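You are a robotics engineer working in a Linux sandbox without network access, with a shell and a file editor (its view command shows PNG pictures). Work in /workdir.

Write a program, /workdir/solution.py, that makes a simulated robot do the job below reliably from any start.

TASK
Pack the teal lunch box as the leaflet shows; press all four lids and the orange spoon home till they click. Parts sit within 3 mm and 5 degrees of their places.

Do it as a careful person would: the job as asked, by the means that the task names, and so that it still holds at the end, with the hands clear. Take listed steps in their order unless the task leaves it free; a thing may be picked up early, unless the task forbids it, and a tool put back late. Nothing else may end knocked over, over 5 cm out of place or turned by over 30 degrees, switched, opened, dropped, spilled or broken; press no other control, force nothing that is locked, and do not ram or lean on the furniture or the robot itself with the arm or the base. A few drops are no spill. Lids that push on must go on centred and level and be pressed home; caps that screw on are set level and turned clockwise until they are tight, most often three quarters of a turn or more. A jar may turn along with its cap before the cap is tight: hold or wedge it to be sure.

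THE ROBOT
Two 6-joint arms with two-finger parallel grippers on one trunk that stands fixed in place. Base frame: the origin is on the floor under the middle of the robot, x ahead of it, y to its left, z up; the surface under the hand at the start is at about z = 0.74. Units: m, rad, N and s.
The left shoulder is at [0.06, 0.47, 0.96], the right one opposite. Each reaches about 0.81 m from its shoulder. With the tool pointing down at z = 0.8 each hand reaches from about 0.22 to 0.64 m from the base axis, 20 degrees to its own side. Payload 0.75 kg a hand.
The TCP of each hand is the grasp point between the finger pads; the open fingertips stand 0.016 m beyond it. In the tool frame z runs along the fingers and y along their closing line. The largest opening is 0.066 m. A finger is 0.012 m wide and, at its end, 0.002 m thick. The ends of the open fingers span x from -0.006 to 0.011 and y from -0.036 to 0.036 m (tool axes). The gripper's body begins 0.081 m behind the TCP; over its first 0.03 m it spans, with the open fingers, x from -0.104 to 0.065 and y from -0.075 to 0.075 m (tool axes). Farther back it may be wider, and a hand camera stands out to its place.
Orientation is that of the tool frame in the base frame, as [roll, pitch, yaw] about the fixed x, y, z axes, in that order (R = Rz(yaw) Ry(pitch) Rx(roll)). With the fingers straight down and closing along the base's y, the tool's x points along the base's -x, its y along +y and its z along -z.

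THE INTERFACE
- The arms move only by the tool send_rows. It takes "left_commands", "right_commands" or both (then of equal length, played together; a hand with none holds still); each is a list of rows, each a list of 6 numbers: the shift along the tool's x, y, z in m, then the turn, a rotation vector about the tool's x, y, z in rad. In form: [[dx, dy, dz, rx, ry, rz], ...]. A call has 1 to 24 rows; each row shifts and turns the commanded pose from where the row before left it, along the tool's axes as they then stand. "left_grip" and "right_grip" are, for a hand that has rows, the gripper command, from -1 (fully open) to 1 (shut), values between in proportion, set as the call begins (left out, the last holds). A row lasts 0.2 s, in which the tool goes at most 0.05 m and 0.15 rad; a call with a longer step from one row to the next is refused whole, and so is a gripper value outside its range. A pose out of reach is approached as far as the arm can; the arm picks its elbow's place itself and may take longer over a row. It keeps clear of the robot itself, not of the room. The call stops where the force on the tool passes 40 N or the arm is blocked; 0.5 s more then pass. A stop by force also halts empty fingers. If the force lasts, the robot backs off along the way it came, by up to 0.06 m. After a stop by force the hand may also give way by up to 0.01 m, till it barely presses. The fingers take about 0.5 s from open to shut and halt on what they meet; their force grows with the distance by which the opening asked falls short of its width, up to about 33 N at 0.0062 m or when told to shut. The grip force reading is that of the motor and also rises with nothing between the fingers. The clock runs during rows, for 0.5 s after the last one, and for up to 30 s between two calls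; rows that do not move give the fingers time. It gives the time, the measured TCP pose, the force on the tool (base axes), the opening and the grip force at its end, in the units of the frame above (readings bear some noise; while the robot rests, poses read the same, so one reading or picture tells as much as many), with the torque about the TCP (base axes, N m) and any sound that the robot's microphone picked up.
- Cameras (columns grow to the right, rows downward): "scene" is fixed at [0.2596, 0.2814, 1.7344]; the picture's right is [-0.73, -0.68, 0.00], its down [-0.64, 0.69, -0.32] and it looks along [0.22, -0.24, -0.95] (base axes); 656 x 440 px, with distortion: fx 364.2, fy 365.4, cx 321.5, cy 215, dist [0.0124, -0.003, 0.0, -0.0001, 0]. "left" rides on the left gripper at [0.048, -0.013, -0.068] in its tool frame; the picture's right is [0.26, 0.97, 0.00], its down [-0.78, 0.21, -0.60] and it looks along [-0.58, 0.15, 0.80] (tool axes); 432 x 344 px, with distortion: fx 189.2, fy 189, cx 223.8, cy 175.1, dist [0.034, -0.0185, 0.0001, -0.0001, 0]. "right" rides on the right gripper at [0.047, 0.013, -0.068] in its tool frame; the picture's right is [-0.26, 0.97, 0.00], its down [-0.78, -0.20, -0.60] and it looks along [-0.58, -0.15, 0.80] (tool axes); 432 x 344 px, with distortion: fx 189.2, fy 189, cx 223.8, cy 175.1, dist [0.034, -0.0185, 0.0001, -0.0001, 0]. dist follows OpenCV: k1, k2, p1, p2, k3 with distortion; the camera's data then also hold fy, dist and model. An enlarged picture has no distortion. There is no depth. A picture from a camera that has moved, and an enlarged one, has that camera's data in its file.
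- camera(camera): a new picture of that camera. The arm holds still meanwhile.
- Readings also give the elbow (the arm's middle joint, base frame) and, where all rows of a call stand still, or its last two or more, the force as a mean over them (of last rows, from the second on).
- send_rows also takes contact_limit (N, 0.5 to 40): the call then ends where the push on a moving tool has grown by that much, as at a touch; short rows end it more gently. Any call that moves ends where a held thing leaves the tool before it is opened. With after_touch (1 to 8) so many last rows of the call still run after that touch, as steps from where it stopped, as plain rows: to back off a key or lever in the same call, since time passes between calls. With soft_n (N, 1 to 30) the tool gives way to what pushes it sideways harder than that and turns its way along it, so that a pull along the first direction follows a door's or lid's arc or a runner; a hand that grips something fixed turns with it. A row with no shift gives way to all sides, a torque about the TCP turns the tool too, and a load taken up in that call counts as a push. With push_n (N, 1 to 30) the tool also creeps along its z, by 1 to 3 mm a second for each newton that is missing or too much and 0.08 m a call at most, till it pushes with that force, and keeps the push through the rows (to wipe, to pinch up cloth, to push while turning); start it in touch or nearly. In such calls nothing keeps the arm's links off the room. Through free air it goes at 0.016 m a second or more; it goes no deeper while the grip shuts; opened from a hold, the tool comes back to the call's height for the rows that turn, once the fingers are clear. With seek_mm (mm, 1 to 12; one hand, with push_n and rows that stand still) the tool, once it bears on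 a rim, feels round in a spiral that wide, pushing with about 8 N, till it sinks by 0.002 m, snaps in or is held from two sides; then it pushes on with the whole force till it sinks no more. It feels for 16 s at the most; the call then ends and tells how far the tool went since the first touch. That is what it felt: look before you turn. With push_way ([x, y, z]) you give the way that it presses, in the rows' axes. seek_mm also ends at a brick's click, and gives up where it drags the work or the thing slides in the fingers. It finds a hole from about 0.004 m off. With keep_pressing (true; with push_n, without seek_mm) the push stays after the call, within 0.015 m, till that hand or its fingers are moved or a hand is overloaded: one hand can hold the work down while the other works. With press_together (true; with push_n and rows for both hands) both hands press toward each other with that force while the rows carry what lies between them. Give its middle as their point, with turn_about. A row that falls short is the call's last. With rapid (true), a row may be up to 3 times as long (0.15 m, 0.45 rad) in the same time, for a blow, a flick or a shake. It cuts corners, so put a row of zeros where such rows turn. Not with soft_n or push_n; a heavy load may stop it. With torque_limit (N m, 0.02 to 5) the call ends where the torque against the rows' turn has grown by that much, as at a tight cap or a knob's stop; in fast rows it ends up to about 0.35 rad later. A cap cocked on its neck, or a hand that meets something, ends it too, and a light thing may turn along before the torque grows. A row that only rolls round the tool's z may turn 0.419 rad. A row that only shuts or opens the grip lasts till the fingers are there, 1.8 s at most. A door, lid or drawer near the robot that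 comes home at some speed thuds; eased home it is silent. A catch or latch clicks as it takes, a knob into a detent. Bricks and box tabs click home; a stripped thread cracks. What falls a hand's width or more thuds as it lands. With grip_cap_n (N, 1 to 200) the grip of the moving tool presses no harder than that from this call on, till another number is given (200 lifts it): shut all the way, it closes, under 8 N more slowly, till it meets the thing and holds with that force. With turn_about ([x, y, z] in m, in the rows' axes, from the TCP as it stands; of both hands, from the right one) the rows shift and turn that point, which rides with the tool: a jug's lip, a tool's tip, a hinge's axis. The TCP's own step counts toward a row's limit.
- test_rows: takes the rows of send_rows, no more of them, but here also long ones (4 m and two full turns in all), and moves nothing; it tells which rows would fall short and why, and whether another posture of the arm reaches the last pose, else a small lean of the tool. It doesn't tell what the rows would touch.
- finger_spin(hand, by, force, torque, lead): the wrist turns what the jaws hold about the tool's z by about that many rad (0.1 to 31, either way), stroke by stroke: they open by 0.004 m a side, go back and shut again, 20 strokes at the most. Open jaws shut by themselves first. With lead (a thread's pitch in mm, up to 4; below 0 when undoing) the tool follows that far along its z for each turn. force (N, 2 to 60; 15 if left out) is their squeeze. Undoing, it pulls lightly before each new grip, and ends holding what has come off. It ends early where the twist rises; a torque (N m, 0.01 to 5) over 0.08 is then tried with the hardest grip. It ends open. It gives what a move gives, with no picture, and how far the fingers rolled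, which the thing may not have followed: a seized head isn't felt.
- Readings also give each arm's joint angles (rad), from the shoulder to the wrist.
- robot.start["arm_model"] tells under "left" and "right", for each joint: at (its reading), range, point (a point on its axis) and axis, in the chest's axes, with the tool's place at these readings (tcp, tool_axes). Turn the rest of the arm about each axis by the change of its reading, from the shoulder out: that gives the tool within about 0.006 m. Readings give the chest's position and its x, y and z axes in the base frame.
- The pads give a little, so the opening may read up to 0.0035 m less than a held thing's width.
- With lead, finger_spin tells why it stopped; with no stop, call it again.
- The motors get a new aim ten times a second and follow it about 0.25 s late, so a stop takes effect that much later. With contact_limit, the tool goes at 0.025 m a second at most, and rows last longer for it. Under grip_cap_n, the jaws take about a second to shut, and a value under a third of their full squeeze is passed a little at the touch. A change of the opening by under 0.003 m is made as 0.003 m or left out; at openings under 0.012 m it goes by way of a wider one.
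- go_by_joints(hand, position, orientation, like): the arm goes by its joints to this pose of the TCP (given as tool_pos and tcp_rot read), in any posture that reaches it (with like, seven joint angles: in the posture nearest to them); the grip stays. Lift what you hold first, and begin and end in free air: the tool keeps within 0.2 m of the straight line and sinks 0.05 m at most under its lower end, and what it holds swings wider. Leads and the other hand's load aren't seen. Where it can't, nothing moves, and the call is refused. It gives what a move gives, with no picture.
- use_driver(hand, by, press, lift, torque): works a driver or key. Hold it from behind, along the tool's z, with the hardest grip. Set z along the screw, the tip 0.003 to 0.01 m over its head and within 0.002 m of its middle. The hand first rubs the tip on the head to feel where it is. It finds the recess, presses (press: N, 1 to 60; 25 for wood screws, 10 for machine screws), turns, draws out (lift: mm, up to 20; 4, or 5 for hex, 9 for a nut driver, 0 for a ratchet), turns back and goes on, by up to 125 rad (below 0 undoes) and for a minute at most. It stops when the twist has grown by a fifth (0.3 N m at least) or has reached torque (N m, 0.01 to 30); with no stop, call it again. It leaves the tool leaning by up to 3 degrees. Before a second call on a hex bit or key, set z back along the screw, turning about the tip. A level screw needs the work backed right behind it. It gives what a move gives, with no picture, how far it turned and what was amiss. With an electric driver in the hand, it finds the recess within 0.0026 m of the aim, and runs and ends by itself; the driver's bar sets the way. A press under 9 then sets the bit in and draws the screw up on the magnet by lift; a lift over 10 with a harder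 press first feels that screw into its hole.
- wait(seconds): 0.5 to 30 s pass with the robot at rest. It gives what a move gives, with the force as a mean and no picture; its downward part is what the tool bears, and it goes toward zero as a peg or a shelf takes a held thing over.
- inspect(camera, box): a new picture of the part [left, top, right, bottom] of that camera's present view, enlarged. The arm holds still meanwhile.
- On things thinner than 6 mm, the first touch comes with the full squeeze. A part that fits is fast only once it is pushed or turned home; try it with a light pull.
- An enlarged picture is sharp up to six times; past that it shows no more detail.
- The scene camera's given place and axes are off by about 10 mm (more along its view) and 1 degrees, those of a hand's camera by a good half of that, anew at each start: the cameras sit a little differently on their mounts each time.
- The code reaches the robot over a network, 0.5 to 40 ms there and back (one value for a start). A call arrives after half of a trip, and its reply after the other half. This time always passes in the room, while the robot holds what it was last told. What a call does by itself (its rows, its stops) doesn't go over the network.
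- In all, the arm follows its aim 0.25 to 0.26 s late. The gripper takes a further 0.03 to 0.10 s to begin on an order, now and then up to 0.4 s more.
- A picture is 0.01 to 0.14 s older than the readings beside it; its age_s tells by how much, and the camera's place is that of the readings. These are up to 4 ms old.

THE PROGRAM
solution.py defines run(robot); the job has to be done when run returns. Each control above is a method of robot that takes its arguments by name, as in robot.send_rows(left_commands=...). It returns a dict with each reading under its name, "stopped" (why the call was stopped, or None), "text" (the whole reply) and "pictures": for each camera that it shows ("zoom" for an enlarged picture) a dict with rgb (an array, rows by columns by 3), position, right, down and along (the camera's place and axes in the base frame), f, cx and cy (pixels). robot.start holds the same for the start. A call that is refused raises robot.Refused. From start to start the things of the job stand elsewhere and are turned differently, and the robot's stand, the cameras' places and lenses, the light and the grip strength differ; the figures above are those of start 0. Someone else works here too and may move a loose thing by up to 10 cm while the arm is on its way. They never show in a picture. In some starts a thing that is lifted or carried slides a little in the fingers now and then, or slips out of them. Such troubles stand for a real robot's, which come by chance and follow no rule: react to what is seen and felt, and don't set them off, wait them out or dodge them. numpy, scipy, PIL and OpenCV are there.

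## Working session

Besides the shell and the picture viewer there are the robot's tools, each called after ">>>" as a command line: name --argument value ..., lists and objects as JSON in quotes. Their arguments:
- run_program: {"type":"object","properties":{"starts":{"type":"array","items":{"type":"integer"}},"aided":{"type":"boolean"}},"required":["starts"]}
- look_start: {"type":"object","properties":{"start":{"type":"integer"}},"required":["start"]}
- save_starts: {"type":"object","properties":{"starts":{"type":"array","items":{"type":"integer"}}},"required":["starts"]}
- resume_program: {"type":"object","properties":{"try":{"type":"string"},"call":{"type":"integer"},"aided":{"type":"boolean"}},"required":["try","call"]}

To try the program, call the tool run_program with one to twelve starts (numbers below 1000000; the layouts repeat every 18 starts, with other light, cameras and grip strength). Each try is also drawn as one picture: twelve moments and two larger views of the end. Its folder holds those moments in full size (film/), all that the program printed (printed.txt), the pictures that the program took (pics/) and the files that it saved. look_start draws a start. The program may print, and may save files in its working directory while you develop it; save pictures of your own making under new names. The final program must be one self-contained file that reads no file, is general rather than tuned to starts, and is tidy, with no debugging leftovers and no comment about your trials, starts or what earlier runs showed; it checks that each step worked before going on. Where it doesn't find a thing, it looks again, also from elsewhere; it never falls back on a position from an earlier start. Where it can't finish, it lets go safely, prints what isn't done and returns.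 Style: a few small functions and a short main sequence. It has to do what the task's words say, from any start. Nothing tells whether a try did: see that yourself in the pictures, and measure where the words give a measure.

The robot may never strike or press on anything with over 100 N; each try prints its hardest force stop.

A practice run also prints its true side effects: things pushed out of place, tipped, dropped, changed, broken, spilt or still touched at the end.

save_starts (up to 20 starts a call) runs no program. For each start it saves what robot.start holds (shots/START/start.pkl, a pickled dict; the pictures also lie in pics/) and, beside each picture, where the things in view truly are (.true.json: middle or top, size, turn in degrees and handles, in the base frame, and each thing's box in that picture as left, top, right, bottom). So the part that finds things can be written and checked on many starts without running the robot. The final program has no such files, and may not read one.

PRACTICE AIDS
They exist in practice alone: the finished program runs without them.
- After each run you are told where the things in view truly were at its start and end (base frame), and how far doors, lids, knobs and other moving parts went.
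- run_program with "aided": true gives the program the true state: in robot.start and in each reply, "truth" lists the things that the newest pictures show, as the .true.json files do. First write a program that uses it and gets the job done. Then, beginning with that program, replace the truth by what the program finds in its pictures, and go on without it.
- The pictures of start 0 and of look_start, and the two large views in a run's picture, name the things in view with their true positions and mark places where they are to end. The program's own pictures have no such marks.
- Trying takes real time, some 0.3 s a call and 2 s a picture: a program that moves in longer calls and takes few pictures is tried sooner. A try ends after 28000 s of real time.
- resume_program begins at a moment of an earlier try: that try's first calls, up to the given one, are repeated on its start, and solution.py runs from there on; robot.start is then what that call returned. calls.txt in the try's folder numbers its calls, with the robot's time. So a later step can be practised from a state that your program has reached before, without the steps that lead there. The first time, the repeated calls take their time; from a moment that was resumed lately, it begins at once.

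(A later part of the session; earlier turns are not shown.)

>>> run_program --starts '[148,149,150,151,152,153,154,155,156,157,158,159]' --aided false

```text
start 148: the program ran to its end; ended at 1159 s after 684 calls; force stops 0; side effects: none; picture: runs/040_start148/film.png
truly, at the start (base frame, m): teal lunch box middle [0.501, 0.148, 0.769], turned -34.0 degrees; long divider middle [0.498, -0.137, 0.767], turned -89.0 degrees; short divider middle [0.553, -0.076, 0.767], turned -89.0 degrees; short divider middle [0.556, -0.196, 0.767], turned -89.0 degrees; green guacamole pot middle [0.587, 0.34, 0.764], turned -4.0 degrees; red salsa pot middle [0.588, 0.488, 0.764], turned 21.0 degrees; yellow queso pot middle [0.57, 0.41, 0.764], turned 0.0 degrees; foil burrito middle [0.4, 0.455, 0.762], turned -90.0 degrees; foil burrito middle [0.325, 0.455, 0.762], turned -90.0 degrees; blue ice pack middle [0.315, 0.342, 0.766], turned 0.0 degrees; mandarin middle [0.402, 0.342, 0.762], turned 0.0 degrees; green pot lid middle [0.486, 0.41, 0.749], turned 0.0 degrees; red pot lid middle [0.486, 0.334, 0.749], turned 0.0 degrees; yellow pot lid middle [0.486, 0.486, 0.749], turned 0.0 degrees; lunch box lid middle [0.335, -0.141, 0.757], turned -89.0 degrees; orange spoon middle [0.454, -0.139, 0.749], turned -89.0 degrees
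truly, at the end (base frame, m): teal lunch box middle [0.348, 0.124, 0.769], turned -77.0 degrees; long divider middle [0.359, 0.126, 0.767], turned -77.0 degrees; short divider middle [0.325, 0.08, 0.767], turned -168.0 degrees; short divider middle [0.318, 0.111, 0.767], turned -167.0 degrees; green guacamole pot middle [0.376, 0.202, 0.764], turned 54.0 degrees; red salsa pot middle [0.393, 0.133, 0.764], turned 24.0 degrees; yellow queso pot middle [0.407, 0.066, 0.764], turned 3.0 degrees; foil burrito middle [0.322, 0.176, 0.762], turned -77.0 degrees; foil burrito middle [0.284, 0.164, 0.762], turned -77.0 degrees; blue ice pack middle [0.315, 0.342, 0.766], turned 0.0 degrees; mandarin middle [0.402, 0.342, 0.762], turned 0.0 degrees; green pot lid middle [0.376, 0.202, 0.782], turned 4.0 degrees; red pot lid middle [0.393, 0.133, 0.782], turned -73.0 degrees; yellow pot lid middle [0.407, 0.066, 0.782], turned -61.0 degrees; lunch box lid middle [0.335, -0.141, 0.757], turned -89.0 degrees; orange spoon middle [0.454, -0.139, 0.749], turned -89.0 degrees
foil burrito: the left arm fell short: stopped in row 8 (left hand): the held thing left the tool; the commanded pose is now the measured one
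foil burrito: the left arm fell short: out of reach
foil burrito: the left arm fell short: out of reach
foil burrito: the left arm fell short: out of reach
foil burrito: the left arm fell short: out of reach
foil burrito: the left arm fell short: out of reach
foil burrito: the left arm fell short: out of reach
foil burrito: the left arm fell short: out of reach
foil burrito: the left arm fell short: out of reach
foil burrito: the left arm fell short: out of reach
foil burrito: the left arm fell short: out of reach
foil burrito: the left arm fell short: out of reach
Giving up: the foil burrito could not be packed.
Not done: foil burrito, blue ice pack, mandarin, lunch box lid, orange spoon

start 149: the program ran to its end; ended at 1268 s after 799 calls; force stops 0; side effects: none; picture: runs/040_start149/film.png
truly, at the start (base frame, m): teal lunch box middle [0.522, 0.01, 0.769], turned -91.0 degrees; long divider middle [0.56, -0.289, 0.767], turned -86.0 degrees; short divider middle [0.613, -0.225, 0.767], turned -86.0 degrees; short divider middle [0.62, -0.345, 0.767], turned -86.0 degrees; green guacamole pot middle [0.62, 0.184, 0.764], turned 0.0 degrees; red salsa pot middle [0.62, 0.336, 0.764], turned 0.0 degrees; yellow queso pot middle [0.62, 0.26, 0.764], turned 0.0 degrees; foil burrito middle [0.45, 0.305, 0.762], turned -90.0 degrees; foil burrito middle [0.388, 0.301, 0.762], turned -74.0 degrees; blue ice pack middle [0.384, 0.194, 0.766], turned 118.0 degrees; mandarin middle [0.452, 0.192, 0.762], turned 0.0 degrees; green pot lid middle [0.536, 0.26, 0.749], turned 0.0 degrees; red pot lid middle [0.536, 0.184, 0.749], turned 0.0 degrees; yellow pot lid middle [0.536, 0.336, 0.749], turned 0.0 degrees; lunch box lid middle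 [0.397, -0.299, 0.757], turned -86.0 degrees; orange spoon middle [0.516, -0.292, 0.749], turned -86.0 degrees
truly, at the end (base frame, m): teal lunch box middle [0.374, 0.029, 0.769], turned -91.0 degrees; long divider middle [0.385, 0.028, 0.767], turned -91.0 degrees; green guacamole pot middle [0.421, 0.097, 0.764], turned 49.0 degrees; red salsa pot middle [0.418, 0.028, 0.764], turned -2.0 degrees; yellow queso pot middle [0.418, -0.043, 0.764], turned -1.0 degrees; foil burrito middle [0.364, 0.082, 0.762], turned -91.0 degrees; foil burrito middle [0.321, 0.083, 0.762], turned -92.0 degrees; blue ice pack middle [0.341, 0.008, 0.766], turned 178.0 degrees; mandarin middle [0.339, -0.045, 0.762], turned -59.0 degrees; green pot lid middle [0.421, 0.097, 0.782], turned 4.0 degrees; red pot lid middle [0.418, 0.028, 0.782], turned 29.0 degrees; yellow pot lid middle [0.418, -0.043, 0.782], turned 32.0 degrees; lunch box lid middle [0.374, 0.029, 0.806], turned -91.0 degrees; orange spoon middle [0.324, 0.01, 0.807], turned -91.0 degrees; bamboo tray middle [0.49, 0.26, 0.745], turned -90.0 degrees; grey drying tray middle [0.484, -0.293, 0.749], turned -86.0 degrees
lunch box lid: the lunch box lid did not go down on to its seat
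lunch box lid: the lunch box lid did not go down on to its seat
The lunch box is packed and closed.

start 150: the program ran to its end; ended at 1407 s after 837 calls; force stops 0; side effects: none; picture: runs/040_start150/film.png
truly, at the start (base frame, m): teal lunch box middle [0.475, -0.005, 0.769], turned -90.0 degrees; long divider middle [0.52, -0.29, 0.767], turned -94.0 degrees; short divider middle [0.581, -0.234, 0.767], turned -94.0 degrees; short divider middle [0.573, -0.354, 0.767], turned -94.0 degrees; green guacamole pot middle [0.587, 0.172, 0.764], turned -136.0 degrees; red salsa pot middle [0.57, 0.336, 0.764], turned 0.0 degrees; yellow queso pot middle [0.57, 0.26, 0.764], turned 0.0 degrees; foil burrito middle [0.4, 0.305, 0.762], turned -90.0 degrees; foil burrito middle [0.302, 0.302, 0.762], turned -114.0 degrees; blue ice pack middle [0.315, 0.192, 0.766], turned 0.0 degrees; mandarin middle [0.402, 0.192, 0.762], turned 0.0 degrees; green pot lid middle [0.486, 0.26, 0.749], turned 0.0 degrees; red pot lid middle [0.486, 0.184, 0.749], turned 0.0 degrees; yellow pot lid middle [0.486, 0.336, 0.749], turned 0.0 degrees; lunch box lid middle [0.358, -0.278, 0.757], turned -94.0 degrees; orange spoon middle [0.476, -0.287, 0.749], turned -94.0 degrees
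truly, at the end (base frame, m): teal lunch box middle [0.36, 0.024, 0.769], turned -93.0 degrees; green guacamole pot middle [0.409, 0.091, 0.764], turned -94.0 degrees; red salsa pot middle [0.405, 0.021, 0.764], turned -4.0 degrees; yellow queso pot middle [0.402, -0.048, 0.764], turned -4.0 degrees; foil burrito middle [0.351, 0.076, 0.762], turned -92.0 degrees; foil burrito middle [0.308, 0.079, 0.762], turned -92.0 degrees; blue ice pack middle [0.328, 0.003, 0.766], turned -2.0 degrees; mandarin middle [0.325, -0.05, 0.762], turned -91.0 degrees; green pot lid middle [0.409, 0.091, 0.782], turned -13.0 degrees; red pot lid middle [0.405, 0.021, 0.782], turned 17.0 degrees; yellow pot lid middle [0.402, -0.048, 0.782], turned 47.0 degrees; lunch box lid middle [0.36, 0.024, 0.806], turned -93.0 degrees; orange spoon middle [0.31, 0.006, 0.807], turned -93.0 degrees; bamboo tray middle [0.44, 0.26, 0.745], turned -90.0 degrees; grey drying tray middle [0.443, -0.284, 0.749], turned -94.0 degrees
short divider: the short divider has slid in the fingers
foil burrito: the foil burrito lay against something, and has to be laid flat first
The lunch box is packed and closed.

start 151: the program ran to its end; ended at 913 s after 580 calls; force stops 0; side effects: none; picture: runs/040_start151/film.png
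truly, at the start (base frame, m): teal lunch box middle [0.47, -0.015, 0.769], turned 19.0 degrees; long divider middle [0.524, -0.283, 0.767], turned -87.0 degrees; short divider middle [0.578, -0.221, 0.767], turned -87.0 degrees; short divider middle [0.583, -0.341, 0.767], turned -87.0 degrees; green guacamole pot middle [0.573, 0.176, 0.764], turned 5.0 degrees; red salsa pot middle [0.561, 0.328, 0.764], turned 5.0 degrees; yellow queso pot middle [0.567, 0.252, 0.764], turned 5.0 degrees; foil burrito middle [0.394, 0.283, 0.762], turned -85.0 degrees; foil burrito middle [0.319, 0.277, 0.762], turned -85.0 degrees; blue ice pack middle [0.308, 0.171, 0.766], turned -32.0 degrees; mandarin middle [0.405, 0.171, 0.762], turned 5.0 degrees; green pot lid middle [0.484, 0.245, 0.749], turned 5.0 degrees; red pot lid middle [0.49, 0.169, 0.749], turned 5.0 degrees; yellow pot lid middle [0.478, 0.321, 0.749], turned 5.0 degrees; lunch box lid middle [0.361, -0.291, 0.757], turned -87.0 degrees; orange spoon middle [0.48, -0.286, 0.749], turned -87.0 degrees
truly, at the end (base frame, m): teal lunch box middle [0.393, -0.004, 0.769], turned 16.0 degrees; long divider middle [0.402, -0.04, 0.747], turned -164.0 degrees; short divider middle [0.37, 0.023, 0.751], turned -72.0 degrees; short divider middle [0.403, 0.033, 0.749], turned -74.0 degrees; green guacamole pot middle [0.573, 0.176, 0.764], turned 5.0 degrees; red salsa pot middle [0.561, 0.328, 0.764], turned 5.0 degrees; yellow queso pot middle [0.567, 0.252, 0.764], turned 5.0 degrees; foil burrito middle [0.394, 0.283, 0.762], turned -85.0 degrees; foil burrito middle [0.319, 0.277, 0.762], turned -85.0 degrees; blue ice pack middle [0.308, 0.171, 0.766], turned -32.0 degrees; mandarin middle [0.405, 0.171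, 0.762], turned 5.0 degrees; green pot lid middle [0.484, 0.245, 0.749], turned 5.0 degrees; red pot lid middle [0.49, 0.169, 0.749], turned 5.0 degrees; yellow pot lid middle [0.478, 0.321, 0.749], turned 5.0 degrees; lunch box lid middle [0.361, -0.291, 0.757], turned -87.0 degrees; orange spoon middle [0.48, -0.286, 0.749], turned -87.0 degrees
long divider: the teal lunch box lies the other way round
short divider: the short divider is not where it was
short divider: the short divider is not where it was
short divider: the short divider is not where it was
short divider: the short divider is not where it was
short divider: the short divider is not to be found
short divider: the short divider is not to be found
short divider: the short divider is not where it was
short divider: the short divider is not to be found
short divider: the short divider is not to be found
short divider: the short divider is not to be found
short divider: the short divider is not to be found
short divider: the short divider is not to be found
Giving up: the short divider could not be packed.
Not done: short divider, green guacamole pot, red salsa pot, yellow queso pot, green pot lid, red pot lid, yellow pot lid, foil burrito, foil burrito, blue ice pack, mandarin, lunch box lid, orange spoon

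start 152: the program ran to its end; ended at 1383 s after 849 calls; force stops 0; side effects: none; picture: runs/040_start152/film.png
truly, at the start (base frame, m): teal lunch box middle [0.531, 0.094, 0.769], turned -101.0 degrees; long divider middle [0.551, -0.193, 0.767], turned -92.0 degrees; short divider middle [0.61, -0.135, 0.767], turned -92.0 degrees; short divider middle [0.606, -0.255, 0.767], turned -92.0 degrees; green guacamole pot middle [0.629, 0.271, 0.764], turned -72.0 degrees; red salsa pot middle [0.611, 0.432, 0.764], turned 0.0 degrees; yellow queso pot middle [0.611, 0.356, 0.764], turned 0.0 degrees; foil burrito middle [0.439, 0.416, 0.762], turned 98.0 degrees; foil burrito middle [0.352, 0.363, 0.762], turned -135.0 degrees; blue ice pack middle [0.357, 0.287, 0.766], turned 0.0 degrees; mandarin middle [0.444, 0.288, 0.762], turned 0.0 degrees; green pot lid middle [0.527, 0.356, 0.749], turned 0.0 degrees; red pot lid middle [0.528, 0.28, 0.749], turned 0.0 degrees; yellow pot lid middle [0.527, 0.432, 0.749], turned 0.0 degrees; lunch box lid middle [0.388, -0.187, 0.757], turned -92.0 degrees; orange spoon middle [0.507, -0.191, 0.749], turned -92.0 degrees
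truly, at the end (base frame, m): teal lunch box middle [0.37, 0.072, 0.769], turned -92.0 degrees; green guacamole pot middle [0.417, 0.141, 0.764], turned -43.0 degrees; red salsa pot middle [0.413, 0.07, 0.764], turned -16.0 degrees; yellow queso pot middle [0.411, 0.001, 0.764], turned -12.0 degrees; foil burrito middle [0.361, 0.124, 0.762], turned 88.0 degrees; foil burrito middle [0.317, 0.126, 0.762], turned 89.0 degrees; blue ice pack middle [0.337, 0.05, 0.766], turned -2.0 degrees; mandarin middle [0.336, -0.003, 0.762], turned -117.0 degrees; green pot lid middle [0.417, 0.141, 0.782], turned -22.0 degrees; red pot lid middle [0.413, 0.07, 0.782], turned 33.0 degrees; yellow pot lid middle [0.411, 0.001, 0.782], turned 19.0 degrees; lunch box lid middle [0.37, 0.072, 0.806], turned -92.0 degrees; orange spoon middle [0.319, 0.053, 0.807], turned -92.0 degrees; grey drying tray middle [0.476, -0.189, 0.749], turned -92.0 degrees; bamboo tray middle [0.481, 0.356, 0.745], turned -90.0 degrees
foil burrito: the foil burrito lay against something, and has to be laid flat first
foil burrito: the foil burrito lay against something, and has to be laid flat first
foil burrito: the left arm fell short: stopped in row 1 (left hand): the held thing left the tool; the commanded pose is now the measured one
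foil burrito: the foil burrito lay against something, and has to be laid flat first
The lunch box is packed and closed.

start 153: the program ran to its end; ended at 1359 s after 816 calls; force stops 0; side effects: none; picture: runs/040_start153/film.png
truly, at the start (base frame, m): teal lunch box middle [0.483, 0.003, 0.769], turned -92.0 degrees; long divider middle [0.52, -0.293, 0.767], turned -92.0 degrees; short divider middle [0.579, -0.235, 0.767], turned -92.0 degrees; short divider middle [0.575, -0.355, 0.767], turned -92.0 degrees; green guacamole pot middle [0.576, 0.175, 0.764], turned -1.0 degrees; red salsa pot middle [0.579, 0.327, 0.764], turned -1.0 degrees; yellow queso pot middle [0.578, 0.251, 0.764], turned -1.0 degrees; foil burrito middle [0.409, 0.3, 0.762], turned -91.0 degrees; foil burrito middle [0.316, 0.274, 0.762], turned -126.0 degrees; blue ice pack middle [0.322, 0.188, 0.766], turned -1.0 degrees; mandarin middle [0.409, 0.187, 0.762], turned -1.0 degrees; green pot lid middle [0.494, 0.253, 0.749], turned -1.0 degrees; red pot lid middle [0.492, 0.177, 0.749], turned -1.0 degrees; yellow pot lid middle [0.495, 0.329, 0.749], turned -1.0 degrees; lunch box lid middle [0.357, -0.288, 0.757], turned -92.0 degrees; orange spoon middle [0.476, -0.292, 0.749], turned -92.0 degrees
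truly, at the end (base frame, m): teal lunch box middle [0.34, 0.011, 0.769], turned -94.0 degrees; long divider middle [0.35, 0.01, 0.767], turned -94.0 degrees; green guacamole pot middle [0.391, 0.077, 0.764], turned 43.0 degrees; red salsa pot middle [0.384, 0.009, 0.764], turned 0.0 degrees; yellow queso pot middle [0.381, -0.062, 0.764], turned 17.0 degrees; foil burrito middle [0.332, 0.064, 0.762], turned -94.0 degrees; foil burrito middle [0.29, 0.068, 0.762], turned -93.0 degrees; blue ice pack middle [0.305, -0.01, 0.766], turned -4.0 degrees; mandarin middle [0.301, -0.061, 0.762], turned -64.0 degrees; green pot lid middle [0.391, 0.077, 0.782], turned 12.0 degrees; red pot lid middle [0.384, 0.009, 0.782], turned 26.0 degrees; yellow pot lid middle [0.381, -0.062, 0.782], turned -73.0 degrees; lunch box lid middle [0.34, 0.011, 0.806], turned -94.0 degrees; orange spoon middle [0.289, -0.006, 0.807], turned -94.0 degrees; bamboo tray middle [0.448, 0.254, 0.745], turned -91.0 degrees; grey drying tray middle [0.44, -0.29, 0.749], turned -92.0 degrees
foil burrito: the foil burrito lay against something, and has to be laid flat first
The lunch box is packed and closed.

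start 154: the program ran to its end; ended at 1248 s after 775 calls; force stops 0; side effects: none; picture: runs/040_start154/film.png
truly, at the start (base frame, m): teal lunch box middle [0.506, -0.013, 0.769], turned 177.0 degrees; long divider middle [0.507, -0.282, 0.767], turned -94.0 degrees; short divider middle [0.568, -0.225, 0.767], turned -94.0 degrees; short divider middle [0.561, -0.345, 0.767], turned -94.0 degrees; green guacamole pot middle [0.57, 0.176, 0.764], turned 5.0 degrees; red salsa pot middle [0.558, 0.327, 0.764], turned 5.0 degrees; yellow queso pot middle [0.564, 0.251, 0.764], turned 5.0 degrees; foil burrito middle [0.391, 0.283, 0.762], turned -85.0 degrees; foil burrito middle [0.316, 0.277, 0.762], turned -85.0 degrees; blue ice pack middle [0.303, 0.174, 0.766], turned -43.0 degrees; mandarin middle [0.402, 0.17, 0.762], turned 5.0 degrees; green pot lid middle [0.48, 0.245, 0.749], turned 5.0 degrees; red pot lid middle [0.486, 0.169, 0.749], turned 5.0 degrees; yellow pot lid middle [0.474, 0.32, 0.749], turned 5.0 degrees; lunch box lid middle [0.345, -0.272, 0.757], turned -94.0 degrees; orange spoon middle [0.463, -0.279, 0.749], turned -94.0 degrees
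truly, at the end (base frame, m): teal lunch box middle [0.374, 0.004, 0.769], turned -174.0 degrees; long divider middle [0.375, -0.006, 0.767], turned -174.0 degrees; green guacamole pot middle [0.449, -0.033, 0.764], turned -30.0 degrees; red salsa pot middle [0.378, -0.041, 0.764], turned -15.0 degrees; yellow queso pot middle [0.309, -0.047, 0.764], turned -74.0 degrees; foil burrito middle [0.426, 0.021, 0.762], turned 6.0 degrees; foil burrito middle [0.421, 0.063, 0.762], turned 5.0 degrees; blue ice pack middle [0.348, 0.034, 0.766], turned -84.0 degrees; mandarin middle [0.295, 0.028, 0.762], turned 43.0 degrees; green pot lid middle [0.449, -0.033, 0.782], turned 30.0 degrees; red pot lid middle [0.378, -0.041, 0.782], turned -20.0 degrees; yellow pot lid middle [0.309, -0.047, 0.783], turned -3.0 degrees; lunch box lid middle [0.374, 0.004, 0.806], turned -174.0 degrees; orange spoon middle [0.348, 0.052, 0.807], turned -174.0 degrees; grey drying tray middle [0.431, -0.277, 0.749], turned -93.0 degrees; bamboo tray middle [0.435, 0.241, 0.745], turned -85.0 degrees
The lunch box is packed and closed.

start 155: the program ran to its end; ended at 1712 s after 1062 calls; force stops 0; side effects: none; picture: runs/040_start155/film.png
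truly, at the start (base frame, m): teal lunch box middle [0.475, 0.015, 0.769], turned -3.0 degrees; long divider middle [0.504, -0.286, 0.767], turned -92.0 degrees; short divider middle [0.563, -0.228, 0.767], turned -92.0 degrees; short divider middle [0.559, -0.347, 0.767], turned -92.0 degrees; green guacamole pot middle [0.57, 0.184, 0.764], turned 0.0 degrees; red salsa pot middle [0.569, 0.345, 0.764], turned 122.0 degrees; yellow queso pot middle [0.57, 0.26, 0.764], turned 0.0 degrees; foil burrito middle [0.4, 0.305, 0.762], turned -90.0 degrees; foil burrito middle [0.325, 0.305, 0.762], turned -90.0 degrees; blue ice pack middle [0.315, 0.192, 0.766], turned 0.0 degrees; mandarin middle [0.402, 0.192, 0.762], turned 0.0 degrees; green pot lid middle [0.486, 0.26, 0.749], turned 0.0 degrees; red pot lid middle [0.486, 0.184, 0.749], turned 0.0 degrees; yellow pot lid middle [0.486, 0.336, 0.749], turned 0.0 degrees; lunch box lid middle [0.341, -0.28, 0.757], turned -92.0 degrees; orange spoon middle [0.46, -0.284, 0.749], turned -92.0 degrees
truly, at the end (base frame, m): teal lunch box middle [0.358, 0.015, 0.769], turned 1.0 degrees; long divider middle [0.358, 0.026, 0.767], turned 1.0 degrees; short divider middle [0.397, -0.016, 0.767], turned -89.0 degrees; short divider middle [0.365, -0.017, 0.767], turned -89.0 degrees; green guacamole pot middle [0.287, 0.058, 0.764], turned -89.0 degrees; red salsa pot middle [0.357, 0.06, 0.764], turned 63.0 degrees; yellow queso pot middle [0.428, 0.063, 0.764], turned -60.0 degrees; foil burrito middle [0.306, 0.0, 0.762], turned 0.0 degrees; foil burrito middle [0.306, -0.04, 0.762], turned 1.0 degrees; blue ice pack middle [0.307, 0.211, 0.754], turned -5.0 degrees; mandarin middle [0.402, 0.192, 0.762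], turned 0.0 degrees; green pot lid middle [0.287, 0.058, 0.782], turned -39.0 degrees; red pot lid middle [0.357, 0.06, 0.782], turned 21.0 degrees; yellow pot lid middle [0.428, 0.063, 0.782], turned 3.0 degrees; lunch box lid middle [0.342, -0.28, 0.757], turned -92.0 degrees; orange spoon middle [0.461, -0.284, 0.749], turned -92.0 degrees
red salsa pot: the left arm fell short: stopped in row 5 (left hand): the held thing left the tool; the commanded pose is now the measured one
foil burrito: the foil burrito has slid in the fingers
foil burrito: the foil burrito has slid in the fingers
blue ice pack: the left arm fell short: stopped in row 10 (left hand): the held thing left the tool; the commanded pose is now the measured one
blue ice pack: the blue ice pack is not where it was
blue ice pack: the blue ice pack is not to be found
blue ice pack: the blue ice pack is not to be found
blue ice pack: the blue ice pack is not to be found
blue ice pack: the blue ice pack is not to be found
blue ice pack: the blue ice pack is not to be found
blue ice pack: the blue ice pack is not to be found
blue ice pack: the blue ice pack is not to be found
blue ice pack: the blue ice pack is not to be found
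blue ice pack: the blue ice pack is not to be found
blue ice pack: the blue ice pack is not to be found
Giving up: the blue ice pack could not be packed.
Not done: blue ice pack, mandarin, lunch box lid, orange spoon

start 156: the program ran to its end; ended at 1302 s after 784 calls; force stops 0; side effects: none; picture: runs/040_start156/film.png
truly, at the start (base frame, m): teal lunch box middle [0.475, 0.045, 0.769], turned -90.0 degrees; long divider middle [0.502, -0.233, 0.767], turned -87.0 degrees; short divider middle [0.555, -0.17, 0.767], turned -87.0 degrees; short divider middle [0.562, -0.29, 0.767], turned -87.0 degrees; green guacamole pot middle [0.576, 0.226, 0.764], turned 0.0 degrees; red salsa pot middle [0.577, 0.378, 0.764], turned 0.0 degrees; yellow queso pot middle [0.576, 0.302, 0.764], turned 0.0 degrees; foil burrito middle [0.425, 0.341, 0.762], turned -83.0 degrees; foil burrito middle [0.312, 0.321, 0.762], turned 120.0 degrees; blue ice pack middle [0.321, 0.236, 0.766], turned 0.0 degrees; mandarin middle [0.408, 0.235, 0.762], turned 0.0 degrees; green pot lid middle [0.492, 0.303, 0.749], turned 0.0 degrees; red pot lid middle [0.492, 0.227, 0.749], turned 0.0 degrees; yellow pot lid middle [0.493, 0.379, 0.749], turned 0.0 degrees; lunch box lid middle [0.339, -0.243, 0.757], turned -87.0 degrees; orange spoon middle [0.458, -0.236, 0.749], turned -87.0 degrees
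truly, at the end (base frame, m): teal lunch box middle [0.319, 0.013, 0.769], turned -90.0 degrees; long divider middle [0.33, 0.012, 0.767], turned -90.0 degrees; green guacamole pot middle [0.364, 0.082, 0.764], turned 44.0 degrees; red salsa pot middle [0.363, 0.012, 0.764], turned -2.0 degrees; yellow queso pot middle [0.363, -0.058, 0.764], turned 30.0 degrees; foil burrito middle [0.306, 0.064, 0.762], turned -90.0 degrees; foil burrito middle [0.262, 0.065, 0.762], turned 90.0 degrees; blue ice pack middle [0.287, -0.01, 0.766], turned 0.0 degrees; mandarin middle [0.286, -0.063, 0.762], turned -106.0 degrees; green pot lid middle [0.364, 0.082, 0.782], turned -13.0 degrees; red pot lid middle [0.363, 0.012, 0.782], turned 30.0 degrees; lunch box lid middle [0.319, 0.013, 0.806], turned -90.0 degrees; orange spoon middle [0.269, -0.008, 0.807], turned -90.0 degrees; grey drying tray middle [0.425, -0.238, 0.749], turned -87.0 degrees; bamboo tray middle [0.446, 0.303, 0.745], turned -90.0 degrees
foil burrito: the foil burrito lay against something, and has to be laid flat first
The lunch box is packed and closed.

start 157: the program ran to its end; ended at 1246 s after 770 calls; force stops 0; side effects: none; picture: runs/040_start157/film.png
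truly, at the start (base frame, m): teal lunch box middle [0.534, 0.087, 0.769], turned -87.0 degrees; long divider middle [0.562, -0.19, 0.767], turned -86.0 degrees; short divider middle [0.615, -0.126, 0.767], turned -86.0 degrees; short divider middle [0.623, -0.246, 0.767], turned -86.0 degrees; green guacamole pot middle [0.636, 0.271, 0.764], turned -2.0 degrees; red salsa pot middle [0.642, 0.422, 0.764], turned -2.0 degrees; yellow queso pot middle [0.639, 0.346, 0.764], turned -2.0 degrees; foil burrito middle [0.471, 0.399, 0.762], turned -92.0 degrees; foil burrito middle [0.396, 0.402, 0.762], turned -92.0 degrees; blue ice pack middle [0.388, 0.309, 0.766], turned -154.0 degrees; mandarin middle [0.469, 0.286, 0.762], turned -2.0 degrees; green pot lid middle [0.555, 0.35, 0.749], turned -2.0 degrees; red pot lid middle [0.552, 0.274, 0.749], turned -2.0 degrees; yellow pot lid middle [0.559, 0.426, 0.749], turned -2.0 degrees; lunch box lid middle [0.4, -0.2, 0.757], turned -86.0 degrees; orange spoon middle [0.518, -0.193, 0.749], turned -86.0 degrees
truly, at the end (base frame, m): teal lunch box middle [0.393, 0.059, 0.769], turned -87.0 degrees; green guacamole pot middle [0.434, 0.131, 0.764], turned 23.0 degrees; red salsa pot middle [0.438, 0.061, 0.764], turned -9.0 degrees; yellow queso pot middle [0.442, -0.009, 0.764], turned -54.0 degrees; foil burrito middle [0.379, 0.11, 0.762], turned -87.0 degrees; foil burrito middle [0.335, 0.108, 0.762], turned -86.0 degrees; blue ice pack middle [0.362, 0.035, 0.766], turned -177.0 degrees; mandarin middle [0.365, -0.018, 0.762], turned -74.0 degrees; green pot lid middle [0.434, 0.131, 0.782], turned -9.0 degrees; red pot lid middle [0.438, 0.061, 0.782], turned 31.0 degrees; yellow pot lid middle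 [0.442, -0.009, 0.782], turned -73.0 degrees; lunch box lid middle [0.393, 0.059, 0.806], turned -86.0 degrees; orange spoon middle [0.345, 0.036, 0.807], turned -86.0 degrees; grey drying tray middle [0.48, -0.196, 0.749], turned -86.0 degrees; bamboo tray middle [0.509, 0.352, 0.745], turned -92.0 degrees
yellow queso pot: the left arm fell short: stopped in row 12 (left hand): the held thing left the tool; the commanded pose is now the measured one
The lunch box is packed and closed.

start 158: the program ran to its end; ended at 1478 s after 861 calls; force stops 0; side effects: none; picture: runs/040_start158/film.png
truly, at the start (base frame, m): teal lunch box middle [0.486, -0.003, 0.769], turned 170.0 degrees; long divider middle [0.519, -0.284, 0.767], turned -89.0 degrees; short divider middle [0.574, -0.223, 0.767], turned -89.0 degrees; short divider middle [0.577, -0.343, 0.767], turned -89.0 degrees; green guacamole pot middle [0.565, 0.173, 0.764], turned 3.0 degrees; red salsa pot middle [0.581, 0.336, 0.764], turned 0.0 degrees; yellow queso pot middle [0.581, 0.26, 0.764], turned 0.0 degrees; foil burrito middle [0.411, 0.305, 0.762], turned -90.0 degrees; foil burrito middle [0.336, 0.305, 0.762], turned -90.0 degrees; blue ice pack middle [0.326, 0.192, 0.766], turned 0.0 degrees; mandarin middle [0.413, 0.192, 0.762], turned 0.0 degrees; green pot lid middle [0.497, 0.26, 0.749], turned 0.0 degrees; red pot lid middle [0.497, 0.184, 0.749], turned 0.0 degrees; yellow pot lid middle [0.497, 0.336, 0.749], turned 0.0 degrees; lunch box lid middle [0.356, -0.288, 0.757], turned -89.0 degrees; orange spoon middle [0.475, -0.285, 0.749], turned -89.0 degrees
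truly, at the end (base frame, m): teal lunch box middle [0.366, -0.005, 0.769], turned 179.0 degrees; long divider middle [0.366, -0.015, 0.767], turned 179.0 degrees; green guacamole pot middle [0.434, -0.051, 0.764], turned -38.0 degrees; red salsa pot middle [0.366, -0.049, 0.764], turned -47.0 degrees; yellow queso pot middle [0.296, -0.049, 0.764], turned -63.0 degrees; foil burrito middle [0.418, 0.006, 0.762], turned -1.0 degrees; foil burrito middle [0.421, 0.049, 0.762], turned 0.0 degrees; blue ice pack middle [0.344, 0.028, 0.766], turned -90.0 degrees; mandarin middle [0.289, 0.029, 0.762], turned 15.0 degrees; green pot lid middle [0.434, -0.051, 0.782], turned -87.0 degrees; red pot lid middle [0.366, -0.049, 0.782], turned 12.0 degrees; yellow pot lid middle [0.296, -0.049, 0.782], turned -56.0 degrees; lunch box lid middle [0.366, -0.005, 0.806], turned 179.0 degrees; orange spoon middle [0.346, 0.045, 0.807], turned 179.0 degrees; bamboo tray middle [0.451, 0.26, 0.745], turned -90.0 degrees; grey drying tray middle [0.441, -0.286, 0.749], turned -89.0 degrees
yellow queso pot: the left arm fell short: stopped in row 10 (left hand): the held thing left the tool; the commanded pose is now the measured one
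The lunch box is packed and closed.

start 159: the program ran to its end; ended at 1079 s after 676 calls; force stops 0; side effects: none; picture: runs/040_start159/film.png
truly, at the start (base frame, m): teal lunch box middle [0.492, -0.014, 0.769], turned 169.0 degrees; long divider middle [0.511, -0.294, 0.767], turned -96.0 degrees; short divider middle [0.574, -0.241, 0.767], turned -96.0 degrees; short divider middle [0.561, -0.36, 0.767], turned -96.0 degrees; green guacamole pot middle [0.562, 0.171, 0.764], turned 2.0 degrees; red salsa pot middle [0.57, 0.329, 0.764], turned 169.0 degrees; yellow queso pot middle [0.56, 0.247, 0.764], turned 2.0 degrees; foil burrito middle [0.381, 0.265, 0.762], turned 146.0 degrees; foil burrito middle [0.279, 0.266, 0.762], turned 85.0 degrees; blue ice pack middle [0.307, 0.17, 0.766], turned 2.0 degrees; mandarin middle [0.394, 0.173, 0.762], turned 2.0 degrees; green pot lid middle [0.476, 0.244, 0.749], turned 2.0 degrees; red pot lid middle [0.479, 0.168, 0.749], turned 2.0 degrees; yellow pot lid middle [0.473, 0.32, 0.749], turned 2.0 degrees; lunch box lid middle [0.349, -0.276, 0.757], turned -96.0 degrees; orange spoon middle [0.467, -0.29, 0.749], turned -96.0 degrees
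truly, at the end (base frame, m): teal lunch box middle [0.392, 0.023, 0.769], turned -173.0 degrees; long divider middle [0.393, 0.012, 0.767], turned -173.0 degrees; short divider middle [0.35, 0.05, 0.767], turned -83.0 degrees; short divider middle [0.382, 0.054, 0.767], turned -83.0 degrees; green guacamole pot middle [0.468, -0.013, 0.764], turned -31.0 degrees; red salsa pot middle [0.398, -0.023, 0.764], turned 102.0 degrees; yellow queso pot middle [0.329, -0.031, 0.764], turned -75.0 degrees; foil burrito middle [0.381, 0.265, 0.762], turned 146.0 degrees; foil burrito middle [0.433, 0.08, 0.762], turned -173.0 degrees; blue ice pack middle [0.307, 0.17, 0.766], turned 2.0 degrees; mandarin middle [0.394, 0.173, 0.762], turned 2.0 degrees; green pot lid middle [0.468, -0.013, 0.782], turned -82.0 degrees; red pot lid middle [0.398, -0.023, 0.783], turned 3.0 degrees; yellow pot lid middle [0.329, -0.031, 0.782], turned -22.0 degrees; lunch box lid middle [0.35, -0.277, 0.757], turned -96.0 degrees; orange spoon middle [0.468, -0.29, 0.749], turned -96.0 degrees
foil burrito: the foil burrito lay against something, and has to be laid flat first
foil burrito: the left arm fell short: stopped in row 8 (left hand): the held thing left the tool; the commanded pose is now the measured one
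foil burrito: no grip reaches both the thing and its place
foil burrito: no grip reaches both the thing and its place
foil burrito: the fingers did not get down to the foil burrito
foil burrito: no grip reaches both the thing and its place
foil burrito: no grip reaches both the thing and its place
foil burrito: no grip reaches both the thing and its place
foil burrito: the fingers did not get down to the foil burrito
foil burrito: no grip reaches both the thing and its place
foil burrito: no grip reaches both the thing and its place
foil burrito: the fingers did not get down to the foil burrito
Giving up: the foil burrito could not be packed.
Not done: foil burrito, foil burrito, blue ice pack, mandarin, lunch box lid, orange spoon
```

```bash
cd /workdir && ls runs/040_start148 runs/040_start148/film | head -40; ls runs/040_start148/pics | wc -l; tail -45 runs/040_start148/calls.txt | cut -c1-260
```

```text
runs/040_start148:
calls.txt
film
film.png
pics
printed.txt
solution.py

runs/040_start148/film:
00_0s.png
01_32s.png
02_89s.png
03_133s.png
04_192s.png
05_267s.png
06_416s.png
07_577s.png
08_714s.png
09_839s.png
10_1034s.png
11_1159s.png
346
640 1100.6 s send_rows
641 1101.3 s go_by_joints
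642 1102.5 s send_rows
643 1104.0 s send_rows
644 1105.9 s send_rows
645 1107.2 s send_rows
646 1108.0 s go_by_joints
647 1109.1 s send_rows
648 1110.6 s send_rows
649 1112.4 s send_rows
650 1113.7 s send_rows
651 1114.5 s go_by_joints
652 1115.6 s send_rows
653 1117.1 s send_rows
654 1118.9 s send_rows
655 1120.2 s send_rows
656 1121.0 s go_by_joints
657 1122.1 s send_rows
658 1123.6 s send_rows
659 1125.4 s send_rows
660 1126.7 s send_rows
661 1127.4 s go_by_joints
662 1128.5 s send_rows
663 1130.1 s send_rows
664 1132.0 s send_rows
665 1133.3 s send_rows
666 1134.0 s go_by_joints
667 1135.2 s send_rows
668 1136.7 s send_rows
669 1138.6 s send_rows
670 1139.9 s send_rows
671 1140.7 s go_by_joints
672 1141.8 s send_rows
673 1143.3 s send_rows
674 1145.3 s send_rows
675 1146.6 s send_rows
676 1147.3 s go_by_joints
677 1148.4 s send_rows
678 1150.0 s send_rows
679 1151.8 s send_rows
680 1153.2 s send_rows
681 1154.0 s go_by_joints
682 1158.3 s send_rows
683 1159.0 s go_by_joints
684 1159.0 s inspect
```

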